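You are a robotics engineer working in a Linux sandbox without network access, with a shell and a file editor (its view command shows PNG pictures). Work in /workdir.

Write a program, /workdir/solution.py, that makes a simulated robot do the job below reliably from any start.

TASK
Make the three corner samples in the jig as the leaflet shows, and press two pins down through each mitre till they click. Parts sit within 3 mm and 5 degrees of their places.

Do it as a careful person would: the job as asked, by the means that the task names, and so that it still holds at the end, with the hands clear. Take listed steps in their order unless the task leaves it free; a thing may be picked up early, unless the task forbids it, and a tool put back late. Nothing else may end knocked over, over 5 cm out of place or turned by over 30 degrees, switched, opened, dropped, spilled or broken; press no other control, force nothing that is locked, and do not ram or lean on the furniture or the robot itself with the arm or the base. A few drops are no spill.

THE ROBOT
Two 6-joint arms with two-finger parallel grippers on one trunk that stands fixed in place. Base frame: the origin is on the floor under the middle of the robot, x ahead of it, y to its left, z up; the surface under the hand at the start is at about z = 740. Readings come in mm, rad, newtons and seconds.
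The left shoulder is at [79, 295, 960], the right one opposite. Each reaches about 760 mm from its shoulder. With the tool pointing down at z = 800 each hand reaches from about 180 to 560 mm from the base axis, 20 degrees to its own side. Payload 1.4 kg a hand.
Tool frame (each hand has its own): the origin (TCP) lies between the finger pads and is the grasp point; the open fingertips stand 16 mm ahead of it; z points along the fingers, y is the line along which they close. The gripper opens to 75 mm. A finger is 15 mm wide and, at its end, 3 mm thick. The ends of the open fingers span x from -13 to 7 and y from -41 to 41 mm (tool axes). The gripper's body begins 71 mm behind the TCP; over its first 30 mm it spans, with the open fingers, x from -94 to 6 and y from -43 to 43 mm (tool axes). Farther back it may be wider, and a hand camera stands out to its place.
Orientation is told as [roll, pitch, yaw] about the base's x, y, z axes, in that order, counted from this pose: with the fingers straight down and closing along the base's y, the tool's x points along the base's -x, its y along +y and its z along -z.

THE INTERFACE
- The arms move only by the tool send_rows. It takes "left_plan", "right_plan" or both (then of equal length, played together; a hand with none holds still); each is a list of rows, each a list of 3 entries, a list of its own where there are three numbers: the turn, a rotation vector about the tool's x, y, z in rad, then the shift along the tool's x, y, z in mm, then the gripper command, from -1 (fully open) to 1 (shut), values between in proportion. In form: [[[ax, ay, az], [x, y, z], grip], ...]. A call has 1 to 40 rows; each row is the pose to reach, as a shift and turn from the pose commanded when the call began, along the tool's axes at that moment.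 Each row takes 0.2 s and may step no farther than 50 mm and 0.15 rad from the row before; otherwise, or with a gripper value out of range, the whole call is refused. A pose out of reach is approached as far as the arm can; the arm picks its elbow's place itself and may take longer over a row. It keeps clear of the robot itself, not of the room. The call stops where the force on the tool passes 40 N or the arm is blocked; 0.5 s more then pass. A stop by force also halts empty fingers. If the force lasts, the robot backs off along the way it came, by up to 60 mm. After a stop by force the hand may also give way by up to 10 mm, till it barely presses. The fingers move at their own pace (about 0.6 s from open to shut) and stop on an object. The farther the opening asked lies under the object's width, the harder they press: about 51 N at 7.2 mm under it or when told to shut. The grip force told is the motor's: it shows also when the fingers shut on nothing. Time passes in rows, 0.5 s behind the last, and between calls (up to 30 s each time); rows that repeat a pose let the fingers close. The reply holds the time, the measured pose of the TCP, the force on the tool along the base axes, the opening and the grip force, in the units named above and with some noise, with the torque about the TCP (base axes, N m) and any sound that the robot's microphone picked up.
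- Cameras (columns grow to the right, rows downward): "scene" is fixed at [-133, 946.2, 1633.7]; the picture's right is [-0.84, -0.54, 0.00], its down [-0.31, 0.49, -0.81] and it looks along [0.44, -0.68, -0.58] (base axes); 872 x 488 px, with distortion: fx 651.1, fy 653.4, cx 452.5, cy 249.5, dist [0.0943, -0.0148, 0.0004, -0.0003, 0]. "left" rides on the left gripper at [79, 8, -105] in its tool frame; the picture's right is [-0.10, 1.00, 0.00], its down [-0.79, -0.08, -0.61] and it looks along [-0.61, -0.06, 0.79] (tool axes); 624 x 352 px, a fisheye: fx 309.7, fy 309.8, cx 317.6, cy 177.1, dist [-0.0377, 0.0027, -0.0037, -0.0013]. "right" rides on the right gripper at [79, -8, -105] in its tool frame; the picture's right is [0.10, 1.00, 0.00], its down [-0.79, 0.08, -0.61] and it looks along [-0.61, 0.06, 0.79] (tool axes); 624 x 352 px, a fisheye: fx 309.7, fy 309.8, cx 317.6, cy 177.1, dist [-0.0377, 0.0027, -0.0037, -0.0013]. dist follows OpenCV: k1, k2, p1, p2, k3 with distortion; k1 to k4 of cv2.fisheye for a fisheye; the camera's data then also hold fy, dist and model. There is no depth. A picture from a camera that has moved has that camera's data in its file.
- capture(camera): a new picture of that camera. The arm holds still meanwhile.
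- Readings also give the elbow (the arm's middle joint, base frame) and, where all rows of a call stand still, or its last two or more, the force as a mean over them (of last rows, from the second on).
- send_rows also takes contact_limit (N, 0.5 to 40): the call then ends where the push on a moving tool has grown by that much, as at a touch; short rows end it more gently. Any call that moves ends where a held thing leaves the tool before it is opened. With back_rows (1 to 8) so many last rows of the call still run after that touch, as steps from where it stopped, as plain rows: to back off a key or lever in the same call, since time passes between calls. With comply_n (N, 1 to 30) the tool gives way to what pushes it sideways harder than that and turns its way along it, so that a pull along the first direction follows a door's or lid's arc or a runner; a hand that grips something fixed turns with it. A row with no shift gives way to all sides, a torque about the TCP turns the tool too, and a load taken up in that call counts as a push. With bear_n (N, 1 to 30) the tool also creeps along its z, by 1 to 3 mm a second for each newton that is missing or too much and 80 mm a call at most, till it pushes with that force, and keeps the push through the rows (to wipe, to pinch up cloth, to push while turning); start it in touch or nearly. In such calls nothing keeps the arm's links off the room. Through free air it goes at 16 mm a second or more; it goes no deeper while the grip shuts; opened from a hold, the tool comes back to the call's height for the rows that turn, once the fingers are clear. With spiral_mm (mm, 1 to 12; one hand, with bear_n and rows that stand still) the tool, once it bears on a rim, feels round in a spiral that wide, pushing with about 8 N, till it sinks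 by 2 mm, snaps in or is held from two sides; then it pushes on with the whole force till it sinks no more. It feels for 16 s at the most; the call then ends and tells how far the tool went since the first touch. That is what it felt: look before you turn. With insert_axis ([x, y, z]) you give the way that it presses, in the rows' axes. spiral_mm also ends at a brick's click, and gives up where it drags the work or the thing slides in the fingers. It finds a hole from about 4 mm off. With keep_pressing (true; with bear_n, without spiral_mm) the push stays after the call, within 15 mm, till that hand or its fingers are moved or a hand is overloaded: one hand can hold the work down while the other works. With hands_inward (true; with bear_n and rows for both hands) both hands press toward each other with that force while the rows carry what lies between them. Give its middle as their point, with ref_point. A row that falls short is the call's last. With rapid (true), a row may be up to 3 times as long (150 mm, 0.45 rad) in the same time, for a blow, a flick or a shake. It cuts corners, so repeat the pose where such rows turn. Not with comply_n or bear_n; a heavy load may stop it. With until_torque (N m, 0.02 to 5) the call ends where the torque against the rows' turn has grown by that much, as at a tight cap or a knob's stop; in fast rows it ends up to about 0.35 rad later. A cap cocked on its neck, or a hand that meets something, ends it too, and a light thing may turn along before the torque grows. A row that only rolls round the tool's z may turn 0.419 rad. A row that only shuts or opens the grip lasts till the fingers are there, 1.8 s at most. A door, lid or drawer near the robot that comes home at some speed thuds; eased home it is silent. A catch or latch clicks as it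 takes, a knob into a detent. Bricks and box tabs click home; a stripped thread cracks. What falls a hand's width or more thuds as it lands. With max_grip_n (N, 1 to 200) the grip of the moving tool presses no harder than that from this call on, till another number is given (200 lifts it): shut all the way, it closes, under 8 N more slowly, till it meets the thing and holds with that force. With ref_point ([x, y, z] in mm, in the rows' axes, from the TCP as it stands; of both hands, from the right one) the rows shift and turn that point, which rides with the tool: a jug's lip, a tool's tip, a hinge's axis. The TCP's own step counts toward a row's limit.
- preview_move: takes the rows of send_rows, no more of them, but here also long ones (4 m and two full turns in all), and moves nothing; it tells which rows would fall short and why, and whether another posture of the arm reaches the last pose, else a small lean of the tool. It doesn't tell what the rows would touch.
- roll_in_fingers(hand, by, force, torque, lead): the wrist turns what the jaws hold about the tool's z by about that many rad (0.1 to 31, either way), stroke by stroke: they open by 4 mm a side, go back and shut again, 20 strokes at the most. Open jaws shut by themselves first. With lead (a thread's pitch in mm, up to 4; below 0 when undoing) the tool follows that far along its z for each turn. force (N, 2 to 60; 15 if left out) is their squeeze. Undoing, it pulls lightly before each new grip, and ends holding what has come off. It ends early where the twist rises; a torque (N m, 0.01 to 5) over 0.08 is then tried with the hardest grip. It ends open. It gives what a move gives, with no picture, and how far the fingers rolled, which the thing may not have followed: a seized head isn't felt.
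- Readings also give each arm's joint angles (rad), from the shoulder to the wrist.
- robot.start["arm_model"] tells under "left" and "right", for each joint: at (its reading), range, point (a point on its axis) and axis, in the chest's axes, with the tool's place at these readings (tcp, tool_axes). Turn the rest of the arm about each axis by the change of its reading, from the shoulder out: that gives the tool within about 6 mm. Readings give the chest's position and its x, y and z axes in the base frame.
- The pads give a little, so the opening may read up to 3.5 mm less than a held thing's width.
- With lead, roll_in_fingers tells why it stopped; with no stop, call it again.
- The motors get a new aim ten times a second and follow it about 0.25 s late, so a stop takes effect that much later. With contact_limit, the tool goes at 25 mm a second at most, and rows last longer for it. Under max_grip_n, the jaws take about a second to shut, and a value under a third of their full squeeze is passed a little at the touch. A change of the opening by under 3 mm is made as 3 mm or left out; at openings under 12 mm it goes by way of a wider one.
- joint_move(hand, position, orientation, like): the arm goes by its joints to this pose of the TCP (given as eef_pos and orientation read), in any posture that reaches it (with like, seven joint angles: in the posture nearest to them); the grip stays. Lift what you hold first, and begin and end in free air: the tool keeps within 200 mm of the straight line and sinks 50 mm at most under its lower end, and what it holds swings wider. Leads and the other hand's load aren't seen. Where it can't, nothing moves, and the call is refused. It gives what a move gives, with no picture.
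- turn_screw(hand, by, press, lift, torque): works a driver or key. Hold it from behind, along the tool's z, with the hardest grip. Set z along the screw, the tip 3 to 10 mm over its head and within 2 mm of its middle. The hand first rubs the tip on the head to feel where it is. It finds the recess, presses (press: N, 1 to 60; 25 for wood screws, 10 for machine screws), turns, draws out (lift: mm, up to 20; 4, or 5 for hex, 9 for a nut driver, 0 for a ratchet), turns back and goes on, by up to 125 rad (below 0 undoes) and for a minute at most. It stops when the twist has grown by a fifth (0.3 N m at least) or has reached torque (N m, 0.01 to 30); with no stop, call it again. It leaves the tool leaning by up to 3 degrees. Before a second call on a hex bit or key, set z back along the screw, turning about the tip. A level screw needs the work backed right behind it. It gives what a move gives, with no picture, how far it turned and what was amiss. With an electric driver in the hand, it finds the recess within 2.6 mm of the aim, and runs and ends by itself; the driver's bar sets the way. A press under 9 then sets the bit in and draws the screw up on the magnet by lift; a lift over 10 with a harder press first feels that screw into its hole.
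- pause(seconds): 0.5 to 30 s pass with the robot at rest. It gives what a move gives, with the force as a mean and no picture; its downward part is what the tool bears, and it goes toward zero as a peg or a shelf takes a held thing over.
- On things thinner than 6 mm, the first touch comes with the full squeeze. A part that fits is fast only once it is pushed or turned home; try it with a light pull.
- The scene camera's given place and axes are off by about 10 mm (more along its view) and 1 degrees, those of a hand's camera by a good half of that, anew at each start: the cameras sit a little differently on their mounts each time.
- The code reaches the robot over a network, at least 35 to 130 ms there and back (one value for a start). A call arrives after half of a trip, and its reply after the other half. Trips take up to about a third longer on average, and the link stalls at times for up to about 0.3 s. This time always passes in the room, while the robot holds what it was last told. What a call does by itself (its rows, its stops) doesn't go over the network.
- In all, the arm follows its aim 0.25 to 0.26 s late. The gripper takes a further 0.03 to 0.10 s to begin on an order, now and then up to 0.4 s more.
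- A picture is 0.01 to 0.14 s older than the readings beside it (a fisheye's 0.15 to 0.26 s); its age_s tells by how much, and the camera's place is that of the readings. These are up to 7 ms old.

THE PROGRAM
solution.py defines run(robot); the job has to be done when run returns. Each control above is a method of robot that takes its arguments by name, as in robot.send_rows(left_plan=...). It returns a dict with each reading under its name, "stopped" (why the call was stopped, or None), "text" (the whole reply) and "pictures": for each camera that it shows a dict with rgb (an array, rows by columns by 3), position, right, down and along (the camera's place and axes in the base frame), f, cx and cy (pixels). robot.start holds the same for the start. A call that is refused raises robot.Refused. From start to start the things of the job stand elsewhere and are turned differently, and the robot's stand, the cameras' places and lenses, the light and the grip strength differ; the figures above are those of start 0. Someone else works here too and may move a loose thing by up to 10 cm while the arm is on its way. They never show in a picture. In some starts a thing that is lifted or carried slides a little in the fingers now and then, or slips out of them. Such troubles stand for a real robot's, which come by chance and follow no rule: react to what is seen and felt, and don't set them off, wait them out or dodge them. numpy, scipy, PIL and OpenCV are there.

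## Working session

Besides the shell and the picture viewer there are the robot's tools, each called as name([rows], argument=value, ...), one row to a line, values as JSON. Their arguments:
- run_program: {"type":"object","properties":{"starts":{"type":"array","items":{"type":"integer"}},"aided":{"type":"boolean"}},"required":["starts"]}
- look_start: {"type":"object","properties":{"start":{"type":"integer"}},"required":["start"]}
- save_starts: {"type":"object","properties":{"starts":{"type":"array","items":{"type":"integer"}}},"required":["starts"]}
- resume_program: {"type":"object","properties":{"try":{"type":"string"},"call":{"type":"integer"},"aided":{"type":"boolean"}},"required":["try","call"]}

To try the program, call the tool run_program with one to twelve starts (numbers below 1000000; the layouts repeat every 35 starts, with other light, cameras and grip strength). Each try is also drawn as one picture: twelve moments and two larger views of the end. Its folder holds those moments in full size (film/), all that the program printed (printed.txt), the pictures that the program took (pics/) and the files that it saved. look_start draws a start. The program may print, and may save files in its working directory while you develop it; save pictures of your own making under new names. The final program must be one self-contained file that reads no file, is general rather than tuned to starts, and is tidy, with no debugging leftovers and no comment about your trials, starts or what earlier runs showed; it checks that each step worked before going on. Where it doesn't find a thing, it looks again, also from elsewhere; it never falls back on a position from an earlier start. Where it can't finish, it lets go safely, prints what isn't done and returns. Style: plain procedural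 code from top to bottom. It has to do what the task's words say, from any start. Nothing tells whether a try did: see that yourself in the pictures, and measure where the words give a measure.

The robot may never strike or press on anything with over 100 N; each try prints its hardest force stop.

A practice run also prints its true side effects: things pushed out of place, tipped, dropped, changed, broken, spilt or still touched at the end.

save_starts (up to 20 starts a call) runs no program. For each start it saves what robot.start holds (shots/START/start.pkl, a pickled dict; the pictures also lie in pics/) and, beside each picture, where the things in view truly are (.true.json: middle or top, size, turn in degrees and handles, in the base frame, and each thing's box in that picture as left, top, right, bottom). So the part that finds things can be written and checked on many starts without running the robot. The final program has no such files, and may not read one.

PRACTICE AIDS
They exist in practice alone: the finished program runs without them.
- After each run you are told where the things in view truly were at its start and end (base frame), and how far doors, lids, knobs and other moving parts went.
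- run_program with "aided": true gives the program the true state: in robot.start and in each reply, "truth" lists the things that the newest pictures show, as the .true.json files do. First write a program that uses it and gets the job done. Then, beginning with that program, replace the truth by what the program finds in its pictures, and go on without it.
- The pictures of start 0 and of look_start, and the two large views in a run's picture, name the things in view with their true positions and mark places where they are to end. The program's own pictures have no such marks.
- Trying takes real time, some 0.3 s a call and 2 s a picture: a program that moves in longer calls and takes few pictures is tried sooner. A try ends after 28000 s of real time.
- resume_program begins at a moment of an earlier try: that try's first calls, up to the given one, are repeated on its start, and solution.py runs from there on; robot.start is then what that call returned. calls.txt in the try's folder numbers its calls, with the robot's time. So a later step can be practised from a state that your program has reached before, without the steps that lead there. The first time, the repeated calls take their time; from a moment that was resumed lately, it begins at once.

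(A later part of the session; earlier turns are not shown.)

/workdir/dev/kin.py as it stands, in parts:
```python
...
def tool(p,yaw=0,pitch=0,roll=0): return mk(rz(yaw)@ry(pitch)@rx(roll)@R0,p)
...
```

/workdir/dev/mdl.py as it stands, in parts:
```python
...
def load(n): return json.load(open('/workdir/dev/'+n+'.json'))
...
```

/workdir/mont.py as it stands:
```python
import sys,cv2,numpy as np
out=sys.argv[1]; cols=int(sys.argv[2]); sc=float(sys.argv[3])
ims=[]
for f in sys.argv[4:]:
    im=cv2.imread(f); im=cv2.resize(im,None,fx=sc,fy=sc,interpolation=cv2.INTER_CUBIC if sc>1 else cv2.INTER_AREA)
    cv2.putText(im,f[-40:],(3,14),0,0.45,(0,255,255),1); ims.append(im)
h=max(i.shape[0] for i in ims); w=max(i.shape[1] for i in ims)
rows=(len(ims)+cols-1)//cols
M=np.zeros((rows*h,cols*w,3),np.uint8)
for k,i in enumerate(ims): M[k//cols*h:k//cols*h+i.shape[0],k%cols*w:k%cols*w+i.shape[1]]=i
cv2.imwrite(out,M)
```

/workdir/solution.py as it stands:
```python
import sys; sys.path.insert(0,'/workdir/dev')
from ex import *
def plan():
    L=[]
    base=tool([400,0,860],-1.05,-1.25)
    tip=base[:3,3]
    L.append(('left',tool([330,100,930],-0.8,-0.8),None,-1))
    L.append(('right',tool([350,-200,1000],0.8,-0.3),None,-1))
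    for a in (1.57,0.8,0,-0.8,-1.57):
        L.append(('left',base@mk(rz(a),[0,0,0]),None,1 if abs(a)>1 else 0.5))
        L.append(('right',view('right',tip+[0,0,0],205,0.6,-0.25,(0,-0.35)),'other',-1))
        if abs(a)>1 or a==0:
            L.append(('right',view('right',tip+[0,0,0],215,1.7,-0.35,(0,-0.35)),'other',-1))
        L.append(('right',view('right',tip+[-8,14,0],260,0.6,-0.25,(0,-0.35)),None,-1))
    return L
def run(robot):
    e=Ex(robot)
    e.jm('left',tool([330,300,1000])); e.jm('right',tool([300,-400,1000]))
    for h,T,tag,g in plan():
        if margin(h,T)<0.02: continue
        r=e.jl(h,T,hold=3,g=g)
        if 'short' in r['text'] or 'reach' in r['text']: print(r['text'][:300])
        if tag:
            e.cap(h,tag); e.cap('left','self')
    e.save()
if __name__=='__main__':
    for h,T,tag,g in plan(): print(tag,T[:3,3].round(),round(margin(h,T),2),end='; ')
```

View /workdir/v/a.png

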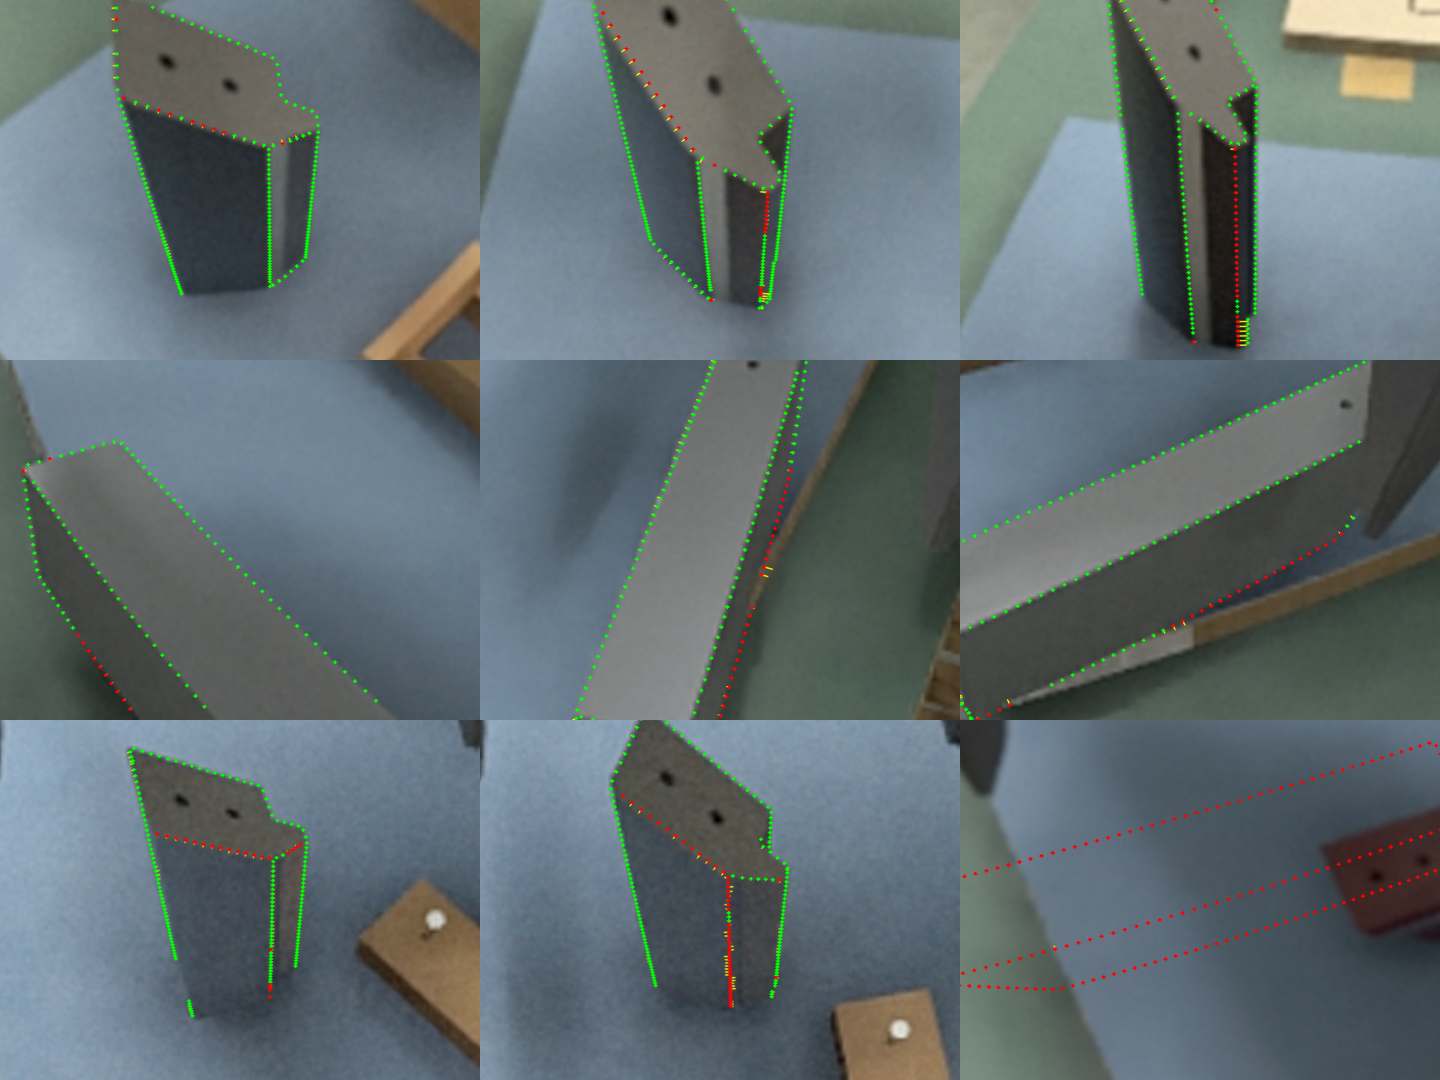

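```bash
mkdir -p /workdir/src; cd /workdir; cat > src/a_geom.py <<'E'
"""Makes three mitred corner samples in the pinning jig and pins them.

Lengths are in mm. The world frame is the job board's: its origin is the middle of the board's top, x points away
from the robot and y to the robot's left. Every picture of a hand's camera is matched against a solid model of the
board, which tells where the hand truly is; legs and pins are measured in the same pictures.
"""
import cv2
import numpy as np
from scipy.spatial import ConvexHull
from scipy.spatial.transform import Rotation

S = {}  # all that the program knows about the robot and the job
HANDS = ('left', 'right')
SIDE = {'left': 1.0, 'right': -1.0}
EYE = np.eye(4)
UP = np.array([0.0, 0.0, 1.0])


# ---------------------------------------------------------------- poses

def rot_x(a):
    c, s = np.cos(a), np.sin(a)
    return np.array([[1, 0, 0], [0, c, -s], [0, s, c]])


def rot_y(a):
    c, s = np.cos(a), np.sin(a)
    return np.array([[c, 0, s], [0, 1, 0], [-s, 0, c]])


def rot_z(a):
    c, s = np.cos(a), np.sin(a)
    return np.array([[c, -s, 0], [s, c, 0], [0, 0, 1]])


def rot_vec(w):
    return cv2.Rodrigues(np.array(w, float))[0]


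def vec_of(R):
    return Rotation.from_matrix(R).as_rotvec()


def pose(R, p=(0, 0, 0)):
    T = np.eye(4)
    T[:3, :3], T[:3, 3] = R, p
    return T


def shift(p):
    return pose(np.eye(3), p)


def inv(T):
    return pose(T[:3, :3].T, -T[:3, :3].T @ T[:3, 3])


def apply(T, P):
    return np.asarray(P, float) @ T[:3, :3].T + T[:3, 3]


def twist(x):
    return pose(rot_vec(x[3:]), x[:3])


def untwist(T):
    return np.r_[T[:3, 3], vec_of(T[:3, :3])]


def nudged(T, x):
    """T shifted by x[:3] and turned about its own origin by x[3:], both in the outer axes."""
    return pose(rot_vec(x[3:]) @ T[:3, :3], T[:3, 3] + x[:3])


def offset(T, base):
    """The x with nudged(base, x) == T."""
    return np.r_[T[:3, 3] - base[:3, 3], vec_of(T[:3, :3] @ base[:3, :3].T)]


def turned_about(point, w):
    R = rot_vec(w)
    return pose(R, point - R @ point)


def norm(v):
    return np.linalg.norm(v, axis=-1)


def unit(v):
    v = np.asarray(v, float)
    return v / (norm(v)[..., None] + 1e-12)


def grid(*axes):
    return np.stack(np.meshgrid(*axes, indexing='ij'), -1).reshape(-1, len(axes))


def firmness(*spread):
    return np.diag(1 / np.array(spread, float) ** 2)


# ---------------------------------------------------------------- the arms' geometry

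DOWN = np.diag([-1.0, 1.0, -1.0])
JOINT_LOW = np.array([-2.583, -1.536, 0.40, -1.536, 0.035, -2.059])
JOINT_HIGH = np.array([3.019, 2.059, 3.054, 1.536, 3.107, 2.059])
TCP_FROM_WRIST = np.array([44, 0, 166.3])


def tool_pose(p, yaw=0.0, pitch=0.0):
    """Fingers down, leant away from the robot by pitch and then turned about the vertical by yaw."""
    return pose(rot_z(yaw) @ rot_y(-pitch) @ DOWN, p)


def chain(hand, q):
    """The tool's pose in the base frame, and a point on each joint's axis with that axis."""
    s = -SIDE[hand]
    A = rot_z(s * q[0])
    foot = np.array([60, -s * 300, 960.0])
    shoulder = foot + A @ [20, 0, 0]
    elbow = shoulder + A @ rot_y(q[1]) @ [0, 0, 264]
    cuff = elbow + A @ rot_y(q[1] + q[2] - np.pi / 2) @ [245, 0, 60]
    D = A @ rot_y(q[1] + q[2] + q[3] - np.pi)
    wrist = cuff + D @ [0, 0, -74]
    F = D @ rot_x(-s * (q[4] - np.pi / 2))
    R = F @ rot_z(-s * q[5]) @ DOWN
    axes = np.array([s * A[:, 2], A[:, 1], A[:, 1], A[:, 1], -s * D[:, 0], -s * F[:, 2]])
    return pose(R, wrist + R @ TCP_FROM_WRIST), np.array([foot, shoulder, elbow, cuff, wrist, wrist]), axes


def forward(hand, q):
    return chain(hand, q)[0]


def inverse(hand, T):
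    """Joint angles for a tool pose in the base frame; None if the arm is too short."""
    s = -SIDE[hand]
    wrist = T[:3, 3] - T[:3, :3] @ TCP_FROM_WRIST - [60, -s * 300, 960]
    heading = np.arctan2(wrist[1], wrist[0])
    A = rot_z(-heading)
    M = A @ T[:3, :3] @ DOWN
    lean = np.arctan2(M[0, 2], M[2, 2])
    x, _, z = A @ wrist + [74 * np.sin(lean) - 20, 0, 74 * np.cos(lean)]
    r, fore = np.hypot(x, z), np.hypot(245, 60)
    if not 60 < r < 263.9 + fore:
        return None
    q1 = np.arctan2(x, z) - np.arccos((r * r + 264 ** 2 - fore ** 2) / (2 * r * 264))
    q2 = np.arccos((r * r - 264 ** 2 - fore ** 2) / (2 * 264 * fore)) + np.arctan2(60, 245)
    return np.array([s * heading, q1, q2, lean + np.pi - q1 - q2,
                     np.pi / 2 - s * np.arcsin(np.clip(-M[1, 2], -1, 1)), -s * np.arctan2(M[1, 0], M[1, 1])])


def joint_margin(q):
    return -1.0 if q is None else min((q - JOINT_LOW).min(), (JOINT_HIGH - q).min())


def jacobian(hand, q, point=(0, 0, 0)):
    """How a point of the tool moves, and the tool turns, with each joint (base axes)."""
    T, points, axes = chain(hand, q)
    return np.vstack([np.cross(axes, apply(T, point) - points).T, axes.T])


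def gravity_torques(hand, q):
    T, points, axes = chain(hand, q)
    centres = np.array([points[1:3].mean(0), points[2:4].mean(0), points[3], points[4], apply(T, [-40, 0, -100])])
    weights = np.outer([1.4, 1.0, 0.45, 0.4, 0.65], -9.81e-3 * UP)
    return np.array([axes[j] @ np.cross(centres - points[j], weights)[max(j - 1, 0):].sum(0) for j in range(6)])
E
cat > src/b_vision.py <<'E'


# ---------------------------------------------------------------- solids, as the cameras see them

COLOURS = {'blue': (115, 145, 178), 'green': (95, 135, 112), 'wood': (190, 150, 100), 'black': (55, 55, 57),
           'grey': (128, 130, 134), 'red': (110, 52, 58), 'cut': (135, 130, 120), 'hand': (62, 60, 60),
           'grey patch': (170, 170, 175), 'red patch': (165, 55, 60), 'unknown': (120, 120, 120)}
MATERIAL = {name: k for k, name in enumerate(COLOURS)}
LOG_COLOUR = np.log(np.array(list(COLOURS.values()), float))


def box(x0, x1, y0, y1, z0, z1):
    return grid([x0, x1], [y0, y1], [z0, z1]).astype(float)


def prism(axis, a0, a1, profile):
    return np.array([np.insert(np.array(p, float), axis, a) for a in (a0, a1) for p in profile])


def make_body(solids, step=5.0):
    """From convex solids (corners, material): their planes, and points along the edges that show."""
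    planes, points, directions, materials = [], [], [], []
    for corners, material in solids:
        faces = []
        for face in ConvexHull(corners).equations:
            if not any(np.abs(face - known).max() < 1e-3 for known in faces):
                faces.append(face)
        faces = np.array(faces)
        planes.append(faces)
        on = np.abs(corners @ faces[:, :3].T + faces[:, 3]) < 2e-3
        for i, j in zip(*np.nonzero(np.tril(on.astype(int) @ on.T >= 2, -1))):
            along = corners[j] - corners[i]
            n = round(norm(along) / (step if norm(along) < 300 else 2 * step) + 0.3)
            points += [corners[i] + along * (k + 0.5) / n for k in range(n)]
            directions += [unit(along)] * n
            materials += [material] * n
    most = max(len(faces) for faces in planes)
    planes = np.array([faces[np.arange(most) % len(faces)] for faces in planes])
    points, directions = np.array(points), np.array(directions)
    a = unit(np.cross(directions, [0.31, 0.53, 0.79]))
    b = np.cross(directions, a)
    buried = sum((depths(planes, points + 0.04 * (a * np.cos(t) + b * np.sin(t))) < 0).any(1)
                 for t in np.arange(36) * np.pi / 18)
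    keep = (buried != 18) & (buried < 35) & (np.array(materials) != 'green')
    keep &= np.isin(np.arange(len(points)), np.unique(points.round(1), axis=0, return_index=True)[1])
    low, high = np.array([c.min(0) for c, _ in solids]), np.array([c.max(0) for c, _ in solids])
    return {'planes': planes, 'low': low, 'high': high, 'centre': (low + high) / 2, 'radius': norm(high - low) / 2,
            'material': np.array([[MATERIAL[m]] * most for _, m in solids]), 'points': points[keep],
            'directions': directions[keep], 'concave': buried[keep] > 18,
            'corners': np.vstack([c for c, _ in solids])}


def depths(planes, points):
    """For each point and convex solid, how far the point lies outside the solid's farthest face."""
    flat = planes.reshape(-1, 4)
    return (points @ flat[:, :3].T + flat[:, 3]).reshape(len(points), *planes.shape[:2]).max(2)


def cast(items, rays):
    """The first hit of each ray among items (body, pose in the camera's frame): distance, item, material, normal."""
    distance, who = np.full(len(rays), np.inf), np.full(len(rays), -1)
    material, normal = np.full(len(rays), MATERIAL['unknown']), np.zeros((len(rays), 3))
    for k, (body, T) in enumerate(items):
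        origin, local = inv(T)[:3, 3], rays @ T[:3, :3]
        centres = body['centre'] - origin
        ahead = local @ centres.T
        ray, solid = np.nonzero(((centres ** 2).sum(1) - ahead ** 2 < body['radius'] ** 2) & (ahead > -body['radius']))
        if not len(ray):
            continue
        planes = body['planes']
        rate = np.einsum('ikc,ic->ik', planes[solid, :, :3], local[ray])
        rate[np.abs(rate) < 1e-9] = 1e-9
        t = -(planes[:, :, :3] @ origin + planes[:, :, 3])[solid] / rate
        face = np.where(rate < 0, t, -np.inf).argmax(1)
        entry = t[np.arange(len(ray)), face]
        hit = np.nonzero((entry < np.where(rate > 0, t, np.inf).min(1)) & (entry > 0) & (entry < distance[ray]))[0]
        hit = hit[np.argsort(-entry[hit])]
        distance[ray[hit]], who[ray[hit]] = entry[hit], k
        material[ray[hit]] = body['material'][solid[hit], face[hit]]
        normal[ray[hit]] = planes[solid[hit], face[hit], :3] @ T[:3, :3].T
    return distance, who, material, normal


def prepared(picture):
    axes = np.array([picture['right'], picture['down'], picture['along']]).T
    u, _, v = np.linalg.svd(axes)
    return dict(picture, soft=cv2.GaussianBlur(picture['rgb'].astype(np.float32), (0, 0), 0.7),
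                told=pose(u @ v, picture['position']), up=axes[2])


def project(picture, P):
    k, r = picture['dist'], np.hypot(P[..., 0], P[..., 1]) + 1e-9
    if picture['model'] == 'fisheye':
        t = np.minimum(np.arctan2(r, P[..., 2]), 1.45)
        scale = t * np.polyval([k[3], k[2], k[1], k[0], 1], t * t) / r
    else:
        z = np.maximum(P[..., 2], 0.7 * r)
        scale = np.polyval([k[4], k[1], k[0], 1], (r / z) ** 2) / z
    return P[..., :2] * scale[..., None] * [picture['f'], picture['fy']] + [picture['cx'], picture['cy']]


def pixel_rays(picture, uv):
    focal = np.array([picture['f'], picture['fy']])
    a = (np.asarray(uv, float) - [picture['cx'], picture['cy']]) / focal
    for _ in range(7):
        r = norm(a)[..., None] + 1e-9
        if picture['model'] == 'fisheye':
            rays = np.concatenate([a / r * np.sin(r), np.cos(r)], -1)
        else:
            rays = unit(np.concatenate([a, np.ones_like(r)], -1))
        a = a + 0.97 * (uv - project(picture, rays)) / focal
    return rays


def in_frame(picture, uv):
    height, width = picture['rgb'].shape[:2]
    inside = (np.abs(uv[..., 0] - width / 2) < width / 2 - 3) & (np.abs(uv[..., 1] - height / 2) < height / 2 - 3)
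    return inside & ((picture['model'] != 'fisheye') | (norm(uv - [picture['cx'], picture['cy']]) < 297))


def sample(image, uv):
    flat = uv.reshape(-1, 2).astype(np.float32)
    padded = np.vstack([flat, np.zeros((1000 - len(flat) % 1000, 2), np.float32)]).reshape(-1, 1000, 2)
    values = cv2.remap(image, padded, None, cv2.INTER_LINEAR, borderMode=cv2.BORDER_REPLICATE)
    return values.reshape(-1, *image.shape[2:])[:len(flat)].reshape(uv.shape[:-1] + image.shape[2:])


def find_edges(picture, items, k, reach):
    """For the visible edge points of item k: the likeliest edges of the picture within reach pixels across them."""
    body, T = items[k]
    P = apply(T, body['points'])
    index = np.nonzero(in_frame(picture, project(picture, P)))[0]
    index = index[cast(items, unit(P[index]))[0] > norm(P[index]) - 0.7]
    P, along = P[index], body['directions'][index] @ T[:3, :3].T
    uv, rays, across = project(picture, P), unit(P), np.cross(unit(P), along)
    tangent = unit(project(picture, P + 0.1 * along) - uv)
    normal = tangent[:, ::-1] * [1, -1]
    normal *= np.sign(((project(picture, P + 0.1 * across) - uv) * normal).sum(1))[:, None]

    # What the model shows on either side tells whether an edge is to be expected, and in which colours.
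    distance, who, material, facing = [
        a.reshape(4, len(P), *a.shape[1:]) for a in
        cast(items, np.vstack([unit(rays + unit(across) * s / picture['f']) for s in (-2.2, -0.4, 0.4, 2.2)]))]
    alike = (material[1:] == material[:-1]) & (who[1:] == who[:-1])
    same_face = alike & (((facing[1:] * facing[:-1]).sum(2) > 0.99) | (who[1:] < 0))
    colour = LOG_COLOUR[material] + np.log(0.62 + 0.38 * np.clip(facing @ picture['up'], -0.3, 1))[..., None]
    expected, outline, clean = colour[2] - colour[1], material[1] != material[2], same_face[0] & same_face[2]
    unknown = (material[1:3] == MATERIAL['unknown']).any(0)
    use = (norm(across) > 0.25) & ~same_face[1] & ((who == k) | (distance > 0.98 * norm(P) - 1)).all(0)
    use &= outline if reach > 8 or body.get('outline only') else clean | outline & alike[0] & alike[2]
    worth = np.where(outline, 1.0, np.where(np.abs(expected[:, 0]) > 0.15, 0.6, 0.3)) * np.where(clean, 1, 0.4)
    worth *= np.where(unknown, 0.4, 1) * np.where(body['concave'][index] & ~outline, 0.3, 1)
    index, uv, normal, tangent, expected, worth, unknown = [
        a[use] for a in (index, uv, normal, tangent, expected, worth, unknown)]

    g = 2 if reach < 8 else 1
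    steps = np.arange(-(reach + 3) * g, (reach + 3) * g + 1) / g
    line = uv[:, None] + steps[:, None] * normal[:, None]
    profile = sum(sample(picture['soft'], line + t * tangent[:, None]) for t in (-1.5, 0, 1.5)) / 3
    slope = norm(profile[:, 2 * g:] - profile[:, :-2 * g])
    before, peak, after = [slope[:, g + d:slope.shape[1] - g + d] for d in (-1, 0, 1)]
    at = steps[2 * g:-2 * g] + np.clip((before - after) / np.minimum(before - 2 * peak + after, -1e-6), -1, 1) / 2 / g
    change = np.log(profile[:, 4 * g:] + 8) - np.log(profile[:, :-4 * g] + 8)
    light, light_due = change.mean(2), expected.mean(1)[:, None]
    tint, tint_due = change - light[..., None], (expected - light_due)[:, None]
    likely = np.exp(-0.5 * (norm(tint - 0.8 * tint_due) / (0.13 + 0.3 * norm(tint_due))) ** 2)
    likely *= np.where((light * light_due < 0) & (np.abs(light_due) > 0.15) & (norm(tint_due) < 0.3), 0.15, 1)
    weight = np.where(unknown[:, None], 0.7, likely) * peak ** 2 / (peak ** 2 + 14.0 ** 2)
    weight *= (peak >= before) & (peak > after) & in_frame(picture, line[:, 2 * g:-2 * g])
    best = np.argsort(-weight, axis=1)[:, :4]
    return {'points': body['points'][index], 'normal': normal, 'worth': worth,
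            'at': (uv * normal).sum(1)[:, None] + np.take_along_axis(at, best, 1),
            'weight': np.take_along_axis(weight, best, 1)}


def match_edges(picture, edges, T, sigma):
    """Each edge point's place across its edge, its miss in pixels and its weight, with the body at T."""
    place = (project(picture, apply(T, edges['points'])) * edges['normal']).sum(1)
    miss = edges['at'] - place[:, None]
    weight = edges['weight'] / (1 + (miss / sigma) ** 2 / 2) ** 2
    best = np.arange(len(place)), weight.argmax(1)
    return place, miss[best], weight[best] * edges['worth']


def refine(X, views, prior, reaches):
    """Moves the pose X till the model's edges lie on the pictures' edges.

    views(X) lists (picture, items in its camera's frame, the items that count); prior is the firmness of X as given.
    Gives the pose, the share of the expected edges that was found, how much was expected, and the firmness gained.
    """
    start = X
    for reach in reaches:
        found = [(v, k, find_edges(picture, items, k, reach))
                 for v, (picture, items, counted) in enumerate(views(X)) for k in counted]
        for sigma in np.geomspace(reach / 1.5, max(0.55, reach / 5), 4):
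            now, varied = views(X), [views(X @ twist(x)) for x in np.eye(6) * 1e-4]
            gained, pull, share, due = np.zeros((6, 6)), np.zeros(6), 0.0, 1e-6
            for v, k, edges in found:
                picture = now[v][0]
                place, miss, weight = match_edges(picture, edges, now[v][1][k][1], sigma)
                moved = project(picture, np.array([apply(other[v][1][k][1], edges['points']) for other in varied]))
                J = ((moved * edges['normal']).sum(2) - place) / 1e-4
                gained += (J * weight) @ J.T / sigma ** 2
                pull += (J * weight) @ miss / sigma ** 2
                share, due = share + weight.sum(), due + edges['worth'].sum()
            X = X @ twist(np.linalg.solve(gained + prior, pull - prior @ untwist(inv(start) @ X)))
    return {'pose': X, 'score': share / due, 'due': due, 'gained': gained}
E
cat > src/c_models.py <<'E'


# ---------------------------------------------------------------- the things of the job

LEG_COLOURS = ('red', 'grey', 'black')
STATION_Y = {'red': -125.0, 'grey': 0.0, 'black': 125.0}
JIG_X = 60.4
POCKET_RIM, CHANNEL_RIM, SAMPLE_TOP = 56.4, 98.7, 111.5
HOLES_Y = (43.0, 34.0)  # along a lying leg, from its middle
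PIN_PLACES = [np.array([-60.0, 100.0 - 40 * k, 25.0]) for k in range(6)]  # the tops of their heads
PIN_LENGTH = 25.0
LEG_PROFILE = ([(0, 0), (23.8, 0), (23.8, 15.4), (20.6, 17.5), (0, 17.9)],
               [(23.8, 7.5), (29.8, 7.5), (29.8, 11), (23.8, 15.4)])  # (from the outer face, from the back)


def wall(axis, a0, a1, inner, outer, z0, z1):
    """A wall along an axis, with a lead-in on its inner side."""
    lead = inner + 2.1 * np.sign(outer - inner)
    return prism(axis, a0, a1, [(inner, z0), (outer, z0), (outer, z1), (lead, z1), (inner, z1 - 2.3)])


def board_body():
    wood = [box(-71.8, -47.6, -112.2, 112.2, 0, 11.6)]
    for x, inward in ((6.1, 1), (114.4, -1)):
        for s in (1, -1):
            wood += [box(x, x + 30.3 * inward, 204.2 * s, 198.9 * s, 0, 5.7),
                     box(x, x + 5.3 * inward, 198.9 * s, 173.9 * s, 0, 5.7)]
    for x, y in ((-90, 300), (-5, 370), (80, 335)):
        for s in (1, -1):
            wood += [wall(0, x - 17.4, x + 17.4, y + 15.1 * s, y + 23.1 * s, 0, 21.8),
                     wall(1, y - 15.1, y + 15.1, x + 9.4 * s, x + 17.4 * s, 0, 21.8),
                     wall(1, -368.2, -290.5, x + 0.4 + 9.4 * s, x + 0.4 + 17.4 * s, 0, 24.7)]
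        wood += [wall(0, x - 9, x + 9.8, -360.2, -368.2, 0, 24.7), box(x - 9, x + 9.8, -360.2, -290.5, 0, 7.1),
                 box(x + 2.3, x + 9.8, -360.2, -290.5, 7.1, 13.4)]
    flat = [(box(-164.5, 164.5, -429.6, 429.6, -9, 0), 'blue'), (box(-215, 420, -440, 440, -40, -9), 'green')]
    return make_body(flat + [(corners, 'wood') for corners in wood])


def jig_body():
    x, half, outer = JIG_X, 9.43, 17.4
    wood, patches = [box(15.5, 104.7, -194.9, 194.9, 0, 11.4)], []
    for colour, y in STATION_Y.items():
        wood += [wall(0, x - outer, x + outer, y + 50.3, y + 58.2, 11.4, POCKET_RIM),
                 box(x - outer, x + outer, y - 57.9, y + 19.7, 11.4, 81.4),
                 box(x + 1.95, x + half, y - 50, y + 19.7, 81.4, 87.3),
                 wall(0, x - half, x + half, y - 50, y - 57.9, 81.4, CHANNEL_RIM)]
        for s in (1, -1):
            wood += [wall(1, y + 19.7, y + 50.3, x + half * s, x + outer * s, 11.4, POCKET_RIM),
                     wall(1, y - 57.9, y + 19.7, x + half * s, x + outer * s, 81.4, CHANNEL_RIM)]
        patches.append((box(20.5, 36.5, y - 25, y + 15, 11.4, 11.7), 'black' if colour == 'black' else colour + ' patch'))
    return make_body([(corners, 'wood') for corners in wood] + patches)


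def leg_body(kind, colour):
    """A leg about its middle, with the axes that it has in the jig."""
    order = [0, 1, 2] if kind == 'upright' else [0, 2, 1]
    body = make_body([(np.array([(9 - v, 15 - u, a) for u, v in part for a in (-50, 50 - u)])[:, order], colour)
                      for part in LEG_PROFILE], step=2.5)
    body['material'][np.abs(body['planes'][:, :, order[2]]) > 0.5] = MATERIAL['cut']
    return body


def seat(leg):
    """Where a leg belongs."""
    y = STATION_Y[leg['colour']]
    middle = (JIG_X, y + 35, SAMPLE_TOP - 50) if leg['kind'] == 'upright' else (JIG_X, y, SAMPLE_TOP - 15)
    return S['jig'] @ shift(middle)


def finger_body(side):
    # Each section: z, the near and the far edge's x, the pad's y at those edges, and the back's y.
    sections = [(16, 6.5, -5.9, 0, 0, 2.8), (-10.7, 6.4, -28.5, 0, 0.7, 7.6), (-40.7, 6.5, -56.3, 1.4, 2.8, 20),
                (-53, 6.8, -80, 2, 3.6, 23.2)]
    rings = [np.array([(near, a, z), (near, back, z), (far, b, z), (far, b + 0.7 * (back - a), z)]) * [1, side, 1]
             for z, near, far, a, b, back in sections]
    return dict(make_body([(np.vstack(pair), 'hand') for pair in zip(rings, rings[1:])], step=2.5), **{'outline only': True})


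def build_models():
    S['board body'], S['jig body'] = board_body(), jig_body()
    S['leg body'] = {(kind, colour): leg_body(kind, colour) for kind in ('upright', 'lying') for colour in LEG_COLOURS}
    S['finger body'] = {side: finger_body(side) for side in (1, -1)}
    S['root body'] = {side: make_body([(box(-94, 9, 2 * side, 25 * side, -75, -53.01), 'hand')], 8) for side in (1, -1)}
    S['palm body'] = make_body([(box(-96, 14, -50, 50, -100, -66), 'hand')], 8)


def hand_items(T, gap):
    """The fingers, their roots and the palm of a tool at T."""
    return [(S[part][side], T @ shift((0, side * gap / 2, 0))) for part in ('finger body', 'root body')
            for side in (1, -1)] + [(S['palm body'], T)]
E
```

```text
(no output)
```

```bash
cd /workdir; cat > src/d_arm.py <<'E'


# ---------------------------------------------------------------- where the hands truly are

ERROR_SPREAD = np.r_[[0.03] * 6, [20] * 3, [0.015] * 2, 0.002, 0.002, 0.02, 0.02, [3] * 3, [0.01] * 3, [0.008] * 6,
                     [0.0015] * 6]
LOCAL_SPREAD = np.array([0.6, 0.6, 0.6, 0.002, 0.002, 0.002])
PICTURE_SPREAD = np.array([0.2, 0.2, 0.2, 0.0007, 0.0007, 0.0007])


def error_terms(hand, q, lag):
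    """How joint offsets, the stand, sag, the tool's seat, gearing and play each would displace the tool."""
    T, points, _ = chain(hand, q)
    J, R, zero = jacobian(hand, q), T[:3, :3], np.zeros((3, 3))
    stand = np.block([[np.eye(3), np.cross(np.eye(3), T[:3, 3] - points[0]).T], [zero, np.eye(3)]])
    return np.hstack([J, stand[:, :5], (J * gravity_torques(hand, q))[:, 1:5], np.block([[R, zero], [zero, R]]),
                      J * (q - [0, 0.5, 1.5, 1, 1.57, 0]), J * np.tanh(lag / 0.004)]) * ERROR_SPREAD


def error_links(arm, q, terms):
    """Covariance between the error at q and the errors seen so far."""
    near = np.exp(-0.5 * (norm(arm['seen q'] - q) / 0.4) ** 2)
    return terms @ arm['seen terms'].T + np.kron(near, np.diag(LOCAL_SPREAD ** 2))


def learn_error(hand, T, noise):
    """Takes in that the tool was seen at T with this covariance (base axes)."""
    arm = S[hand]
    arm['seen'] = arm['seen'][-70:] + [(arm['q'], error_terms(hand, arm['q'], arm['lag']),
                                        offset(S['board'] @ T, forward(hand, arm['q'])), noise)]
    arm['seen q'], arm['seen terms'] = np.array([s[0] for s in arm['seen']]), np.vstack([s[1] for s in arm['seen']])
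    K = np.vstack([error_links(arm, q, terms) for q, terms, _, _ in arm['seen']])
    for k, seen in enumerate(arm['seen']):
        K[6 * k:6 * k + 6, 6 * k:6 * k + 6] += seen[3] + np.diag(PICTURE_SPREAD ** 2)
    arm['seen inverse'] = np.linalg.inv(K)
    arm['seen weights'] = arm['seen inverse'] @ np.concatenate([s[2] for s in arm['seen']])


def error_at(hand, q, lag=np.zeros(6)):
    arm = S[hand]
    return error_links(arm, q, error_terms(hand, q, lag)) @ arm['seen weights'] if arm['seen'] else np.zeros(6)


def error_doubt(hand):
    """Covariance of the tool's present true pose (base axes)."""
    arm = S[hand]
    terms = error_terms(hand, arm['q'], arm['lag'])
    doubt = terms @ terms.T + np.diag(LOCAL_SPREAD ** 2 + PICTURE_SPREAD ** 2)
    if arm['seen']:
        links = error_links(arm, arm['q'], terms)
        doubt -= links @ arm['seen inverse'] @ links.T
    return doubt


def tool_at(hand, q, lag=np.zeros(6)):
    return inv(S['board']) @ nudged(forward(hand, q), error_at(hand, q, lag))


def tool_now(hand):
    return tool_at(hand, S[hand]['q'], S[hand]['lag'])


def joints_for(hand, T, rounds=2):
    """The joint readings at which the tool truly is at T; None if there are none."""
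    goal = S['board'] @ T
    q = inverse(hand, goal)
    if q is None:
        q = inverse(hand, shift((-25, 0, 0)) @ goal)
    for _ in range(rounds):
        if q is not None:
            q = inverse(hand, nudged(goal, -error_at(hand, q)))
    return q if joint_margin(q) > 0.03 else None


def world_items():
    items = [(S['board body'], EYE), (S['jig body'], S['jig'])]
    return items + [(leg['body'], leg['pose']) for leg in S['legs'] if leg['pose'] is not None]


def carried_items(hand, T):
    arm = S[hand]
    return hand_items(T, arm['gap']) + ([(arm['holds']['body'], T @ arm['grasp'])] if arm['holds'] else [])


def seen_from(camera, items):
    view = inv(camera)
    return [(body, view @ T) for body, T in items]


def blueness(picture):
    """About 1 where the picture has the board's colour, about -1 elsewhere."""
    logs = np.log(picture['soft'] + 10)
    blue = logs[..., 2] - logs[..., 1]
    return np.clip((blue - np.percentile(blue[logs.mean(2) > 4], 93) + 0.14) / 0.06, -1, 1).astype(np.float32)


def align_roughly(picture, camera, own, span):
    """Turns the camera till the board's blue lies where the picture is blue."""
    uv = grid(np.arange(6, 620, 7.0), np.arange(4, 350, 7.0))
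    rays = pixel_rays(picture, uv)
    free = in_frame(picture, uv) & (cast(own, rays)[1] < 0)
    rays, seen = rays[free], sample(blueness(picture), uv[free])
    rows, columns = np.arange(-60, 410, 4.0), np.arange(-60, 690, 4.0)
    wide = pixel_rays(picture, grid(rows, columns)[:, ::-1])
    for reach, n in ((span, 11), (span / 4, 7)):
        due = cast(seen_from(camera, world_items()), wide)[2] == MATERIAL['blue']
        due = cv2.GaussianBlur(2 * due.reshape(len(rows), -1).astype(np.float32) - 1, (0, 0), 0.8)
        turns = grid(*[np.linspace(-reach, reach, n)] * 3)
        scores = [(sample(due, (project(picture, rays @ rot_vec(w).T) + 60) / 4) * seen).mean() - 0.3 * w @ w for w in turns]
        camera = camera @ pose(rot_vec(turns[np.argmax(scores)]))
    return camera


def capture(camera):
    return prepared(S['robot'].capture(camera=camera)['pictures'][camera])


def locate(hand, picture):
    """Finds the camera's true pose from the board and the jig in the picture, and learns the arm's error from it."""
    arm = S[hand]
    mount, expected = arm['mount'], tool_now(hand)
    picture['own'] = own = seen_from(mount, carried_items(hand, EYE))
    axes = np.kron(np.eye(2), (S['board'] @ expected)[:3, :3])
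    doubt = axes.T @ error_doubt(hand) @ axes
    blur = np.sqrt(np.trace(doubt[:3, :3]) / 200 ** 2 + np.trace(doubt[3:, 3:])) * picture['f']
    world = world_items()

    def views(T):
        return [(picture, seen_from(T @ mount, world) + own, (0, 1))]

    best = None
    for span in (0, 0.11) if blur < 10 else (0.11, 0.2):
        if span:
            start = align_roughly(picture, expected @ mount, own, span) @ inv(mount)
            fit = refine(start, views, firmness(15, 15, 15, 0.05, 0.05, 0.05), (20, 10, 6, 3))
        else:
            fit = refine(expected, views, np.linalg.inv(9 * doubt), (10, 5, 3) if blur > 2.5 else (5, 3))
        if best is None or fit['score'] > best['score'] + 0.05:
            best = fit
        if best['score'] > 0.42 or best['due'] < 25:
            break
    picture['located'] = best['score'] > 0.36 and best['due'] > 25
    if picture['located']:
        learn_error(hand, best['pose'], axes @ np.linalg.inv(best['gained'] / 8 + firmness(50, 50, 50, 0.2, 0.2, 0.2)) @ axes.T)
    picture['fit'] = best
    picture['tool'] = best['pose'] if picture['located'] else expected
    picture['pose'] = picture['tool'] @ mount
    return picture


def look(hand):
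    return locate(hand, capture(hand))


def find_mount(hand, shots):
    """How the camera sits on its gripper, from the fingers' outlines in (picture, gap) pairs."""
    def views(mount):
        return [(picture, seen_from(mount, hand_items(EYE, gap)), (0, 1)) for picture, gap in shots]

    return refine(S[hand]['told mount'], views, firmness(3.5, 3.5, 6.5, 0.006, 0.006, 0.006), (30, 16, 8, 4, 3))


def find_board(picture):
    """The board's pose in the base frame, roughly, from the scene camera."""
    blue, view = blueness(picture), inv(picture['told'])
    spots = grid(np.arange(-200, 201, 16.0), np.arange(-472, 473, 16.0), [0.0])
    inside = (np.abs(spots[:, 0]) < 165) & (np.abs(spots[:, 1]) < 430)
    best = np.array([480.0, 0.0, 0.0])
    for reach in ((240, 360, 0.3), (50, 70, 0.08), (12, 16, 0.02)):
        tries = best + grid(*[np.linspace(-r, r, n) for r, n in zip(reach, (13, 15, 7))])
        boards = [pose(rot_z(yaw), (x, y, 749)) for x, y, yaw in tries]
        scores = [(sample(blue, project(picture, apply(view @ T, spots))) + 1) @ np.where(inside, 1, -1) for T in boards]
        best = tries[np.argmax(scores)]
    return boards[np.argmax(scores)]


# ---------------------------------------------------------------- moving the arms

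FRICTION_LAG = np.array([0.005, 0.016, 0.013, 0.012, 0.008, 0.009])


def take_readings(reply):
    S['reply'] = reply
    for hand in HANDS:
        arm = S[hand]
        T = pose(Rotation.from_euler('xyz', reply[hand + '_orientation']).as_matrix() @ DOWN, reply[hand + '_eef_pos'])
        q = np.delete(reply[hand + '_joint angles'], 2)
        scale = np.array([1 / 0.08] * 3 + [1 / 0.0004] * 3)  # the pose is told more finely than the joints are
        A = np.vstack([jacobian(hand, q) * scale[:, None], np.eye(6) / 0.0005])
        arm['q'] = q + np.linalg.lstsq(A, np.r_[offset(T, forward(hand, q)) * scale, np.zeros(6)], rcond=None)[0]
        arm['gap'], arm['squeeze'] = reply[hand + '_finger_gap'], reply[hand + '_finger_force']
        arm['force'] = np.array(reply.get(hand + '_mean force') or reply[hand + '_ft_force'])
        arm.setdefault('aim', arm['q'])
        arm['lag'] = arm['aim'] - arm['q']


def rows_for(hand, aims):
    back, grip = inv(forward(hand, S[hand]['aim'])), 1 - S[hand]['opening'] / 37.5
    steps = [untwist(back @ forward(hand, q)) for q in aims]
    return [[step[3:].tolist(), step[:3].tolist(), grip] for step in steps]


def send(hand, aims, **options):
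    """Sends joint aims, one a row. Tells whether all of them ran."""
    for k in range(0, len(aims), 40):
        part = aims[k:k + 40]
        reply = S['robot'].send_rows(**{hand + '_plan': rows_for(hand, part)}, **options)
        S[hand]['aim'] = part[-1]
        take_readings(reply)
        if reply['stopped'] or 'short' in reply['text'] or 'out of reach' in reply['text']:
            S[hand]['aim'] = S[hand]['q']
            return False
    return True


def between(hand, a, b, step, turn=0.11):
    """Evenly spaced joint angles after a, up to b."""
    probes = [forward(hand, q) for q in np.linspace(a, b, 5)]
    moves = np.array([offset(y, x) for x, y in zip(probes, probes[1:])])
    n = int(np.ceil(4 * max(norm(moves[:, :3]).max() / step, norm(moves[:, 3:]).max() / turn, 1e-6)))
    return list(np.linspace(a, b, n + 1)[1:])


def follow(hand, path, **options):
    """Runs through joint angles, with each joint's aim leading by its friction's lag, and comes to rest."""
    arm = S[hand]
    lead, last, aims = arm['lag'].copy(), arm['q'].copy(), []
    for q in path:
        moving = np.abs(q - last) > 0.0015
        lead = np.where(moving, np.where(q > last, arm['lead'][0], arm['lead'][1]), lead)
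        last = np.where(moving, q, last)
        aims.append(np.clip(last + lead, JOINT_LOW - [0, 0, 0.1, 0, 0, 0], JOINT_HIGH))
    rows = [q for a, b in zip([arm['aim']] + aims, aims) for q in between(hand, a, b, 45, 0.14)]
    return send(hand, rows + rows[-1:], **options)


def set_gap(hand, opening, **options):
    S[hand]['opening'] = opening
    return send(hand, [S[hand]['aim']] * 4, **options)


def line(hand, goal, step=10.0):
    """Joint angles along the straight way from the tool's present pose to the goal; None if part is out of reach."""
    start = tool_now(hand)
    way = offset(goal, start)
    n = int(np.ceil(max(norm(way[:3]) / step, norm(way[3:]) / 0.06, 1e-6)))
    path = [joints_for(hand, nudged(start, way * k / n)) for k in range(1, n + 1)]
    return None if any(q is None for q in path) else path


def begin(robot):
    S.clear()
    S.update(robot=robot, jig=EYE, legs=[], board=find_board(prepared(robot.start['pictures']['scene'])))
    build_models()
    for hand in HANDS:
        S[hand] = {'seen': [], 'holds': None, 'opening': 75.0, 'lead': np.array([FRICTION_LAG, -FRICTION_LAG])}
    take_readings(robot.start)
    for hand in HANDS:
        picture = prepared(robot.start['pictures'][hand])
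        S[hand]['told mount'] = inv(forward(hand, S[hand]['q'])) @ picture['told']
        S[hand]['mount'] = find_mount(hand, [(picture, S[hand]['gap'])])['pose']


def jump(hand, q):
    """Goes to joint angles by the robot's own joint move, which also renews what is known of the arm's aim."""
    T = forward(hand, q)
    S[hand]['aim'] = q
    take_readings(S['robot'].joint_move(hand=hand, position=T[:3, 3].tolist(),
                                        orientation=Rotation.from_matrix(T[:3, :3] @ DOWN).as_euler('xyz').tolist()))
E
cat > build.py <<'E'
import sys,glob
# build.py [experiment.py]  -> solution.py
parts=sorted(glob.glob('/workdir/src/*.py')); s=''.join(open(f).read() for f in parts)
if len(sys.argv)>1:
    s="import os\nos.environ['OMP_NUM_THREADS']=os.environ['OPENBLAS_NUM_THREADS']='1'\n"+s+'\n'+open('/workdir/dev/hooks.py').read()+'\n'+open(sys.argv[1]).read()
open('/workdir/solution.py','w').write(s); compile(s,'solution.py','exec')
E
cat > dev/hooks.py <<'E'
import pickle,time,sys
cv2.setNumThreads(1)
np.set_printoptions(precision=1,suppress=True,linewidth=200)
DEV=dict(n=0)
_locate=locate
def locate(hand,picture):
    t=time.process_time(); e=tool_now(hand); p=_locate(hand,picture); DEV['n']+=1; x=offset(p['tool'],e)
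    d={k:v for k,v in p.items() if k not in('soft','own')}; a=S[hand]
    pickle.dump(dict(pic=d,hand=hand,tag=DEV.get('tag',''),gap=a['gap'],mount=a['mount'],q=a['q'],holds=a['holds'] and (a['holds'].get('kind'),a['holds'].get('colour')),grasp=a.get('grasp'),board=S['board'],jig=S['jig'],
        legs=[(l['kind'],l['colour'],l['pose']) for l in S['legs']],truth=DEV.get('truth')),open('c%03d.pkl'%DEV['n'],'wb'))
    if DEV.get('v',1): print('  pic',DEV['n'],hand[0],'%.2f %d'%(p['fit']['score'],p['fit']['due']),x[:3],x[3:]*1e3,'%.1fs'%(time.process_time()-t))
    return p
def capture(camera):
    r=S['robot'].capture(camera=camera); DEV['truth']=r.get('truth'); return prepared(r['pictures'][camera])
def deg(T): return Rotation.from_matrix(T[:3,:3]).as_euler('xyz',degrees=True)
def go(hand,T,step=35):
    q=joints_for(hand,T); ok=follow(hand,between(hand,S[hand]['q'],q,step))
    if not ok: print('GO',S['reply']['stopped'],S['reply']['text'][:200])
def extra(): return ' | '.join(l for l in S['reply']['text'].split('\n') if not l.startswith(('left_','right_','chest','clock','left joints','right joints')))
E
mkdir -p exp; cat > exp/e1.py <<'E'
def run(robot):
    begin(robot); print(S['board'][:3,3],deg(S['board']))
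    h='right'; a=S[h]; log=[]
    def rec(tag,T=None):
        log.append((tag,a['q'].copy(),a['aim'].copy(),a['force'].copy(),S['reply'][h+'_torque'],tool_now(h),T))
    jump(h,inverse(h,tool_pose([300,-330,1000])))
    bx=S['board'][0,3]
    for p,yaw,pt in (((-130,-250,220),0,0),((-80,-150,200),0.8,0.3),((-60,-330,190),-0.8,0.3),((-110,-200,150),0.3,0)):
        go(h,tool_pose(p,yaw,pt)); look(h)
    shots=[(capture(h),a['gap'])]; set_gap(h,15); shots.append((capture(h),a['gap'])); m=find_mount(h,shots); print(untwist(inv(a['mount'])@m['pose']),m['score'])
    set_gap(h,0)
    for p,pt in (((-110,-220,16),0),((40,-240,16),0.7)):
        T=tool_pose(p,0,pt); go(h,shift((0,0,120))@T); go(h,shift((0,0,50))@T); look(h)
        for z,st in ((40,10),(30,5),(20,3),(17,3),(14,3),(12,3),(10,3),(40,10),(10,5)):
            G=shift((0,0,z))@T; follow(h,line(h,G,st)); print(z,offset(tool_now(h),G)*[1,1,1,1e3,1e3,1e3],(a['q']-joints_for(h,G))*1e3,a['lag']*1e3); rec('line',G)
        look(h); base=forward(h,a['aim'])
        for dz in (10,15,20,25,30,40,50,60,40,20,0):
            ok=send(h,[inverse(h,shift((0,0,-dz))@base)]*4); rec('press'); print(dz,tool_now(h)[:3,3],a['force'],a['lag']*1e3,extra())
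            if dz in(30,60): sv=dict(a); pic=look(h); a.update(sv)
            if not ok: break
        go(h,shift((0,0,120))@T)
    pickle.dump(log,open('log.pkl','wb'))
E
python build.py exp/e1.py && cat > t12.py <<'E'
from solution import *
class R: pass
for s in (0,3,5,7,12,14,19,23,31):
    r=R(); r.start=pickle.load(open(f'shots/{s}/start.pkl','rb')); t=time.time(); begin(r); print(s,S['board'][:3,3],deg(S['board']),untwist(inv(S['left']['told mount'])@S['left']['mount']),time.time()-t)
    for h in HANDS: locate(h,prepared(r.start['pictures'][h]))
E
mkdir -p tmp; python t12.py; rm -f c0*.pkl
```

```text
0 [467.7  52.3 749. ] [ 0.   0.  -0.4] [-2.4 -2.3 -3.5  0.   0.   0. ] 1.0239336490631104
  pic 1 l 0.68 1011 [-11.  -14.4   0.9] [ 14.2 -27.6  40.2] 0.5s
  pic 2 r 0.47 611 [-15.8 -14.2   2.3] [  8.1 -11.5  33. ] 0.4s
3 [ 547.  -112.9  749. ] [ 0.   0.  -0.4] [-7.  -0.1 -2.   0.  -0.  -0. ] 0.9975266456604004
  pic 3 l 0.53 738 [15.2 12.8  1.1] [-41.5 -37.   27.9] 0.4s
  pic 4 r 0.58 862 [16.7 21.7  1.3] [ 28.9  33.1 -18.4] 0.5s
5 [416.7  79.7 749. ] [ 0.   0.  -0.4] [-1.3 -1.9 10.1  0.  -0.  -0. ] 1.0125935077667236
  pic 5 l 0.57 1046 [-11.6  14.7   0.5] [ 30.   22.9 -12.5] 0.5s
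  pic 6 r 0.55 951 [-9.9  7.4 -1.8] [-36.5 -12.1 -28.1] 0.5s
7 [ 427.7 -436.   749. ] [ 0.   0.  -8.8] [-4.5 -3.8  7.1  0.   0.   0. ] 1.0017039775848389
  pic 7 l 0.07 576 [0. 0. 0.] [0. 0. 0.] 0.9s
  pic 8 r 0.05 776 [0. 0. 0.] [0. 0. 0.] 0.9s
12 [591.7 -22.3 749. ] [0. 0. 0.] [-0.8 -2.4 -0.5  0.   0.  -0. ] 1.015155553817749
  pic 9 l 0.54 618 [12.4 15.3  0.7] [  3.3  39.1 -27.8] 0.4s
  pic 10 r 0.55 738 [14.5 10.7 -0.7] [ 31.3 -28.  -39.8] 0.4s
14 [564.3 206.6 749. ] [ 0.   0.  -0.4] [-1.2  4.5  1.8 -0.  -0.   0. ] 0.9785041809082031
  pic 11 l 0.32 697 [0. 0. 0.] [0. 0. 0.] 0.8s
  pic 12 r 0.26 513 [0. 0. 0.] [0. 0. 0.] 0.8s
19 [385.  -66.9 749. ] [0. 0. 0.] [ 4.4 -0.2  1.5  0.   0.  -0. ] 0.9589858055114746
  pic 13 l 0.59 1050 [ 3.3 14.   0.4] [-22.7   6.6   1.8] 0.5s
  pic 14 r 0.61 1083 [ 5.2 15.4  0.8] [ 15.1 -31.7  38.5] 0.5s
23 [ 288.3 -112.9  749. ] [  0.    0.  -18.7] [ 1.5  3.2  3.2  0.  -0.  -0. ] 0.951667308807373
  pic 15 l 0.55 1080 [-45.9  35.1  -1.5] [  26.8    0.4 -347.1] 0.9s
  pic 16 r 0.04 675 [0. 0. 0.] [0. 0. 0.] 0.8s
31 [414.7  66.  749. ] [ 0.   0.  -0.4] [-2.  -1.8  9.5  0.   0.   0. ] 0.9988257884979248
  pic 17 l 0.11 419 [0. 0. 0.] [0. 0. 0.] 0.8s
  pic 18 r 0.12 760 [0. 0. 0.] [0. 0. 0.] 0.9s
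```

```bash
cd /workdir; python mont.py v/a.png 2 0.85 shots/{7,14,23,31}/pics/000_scene.png
```

```text
(no output)
```

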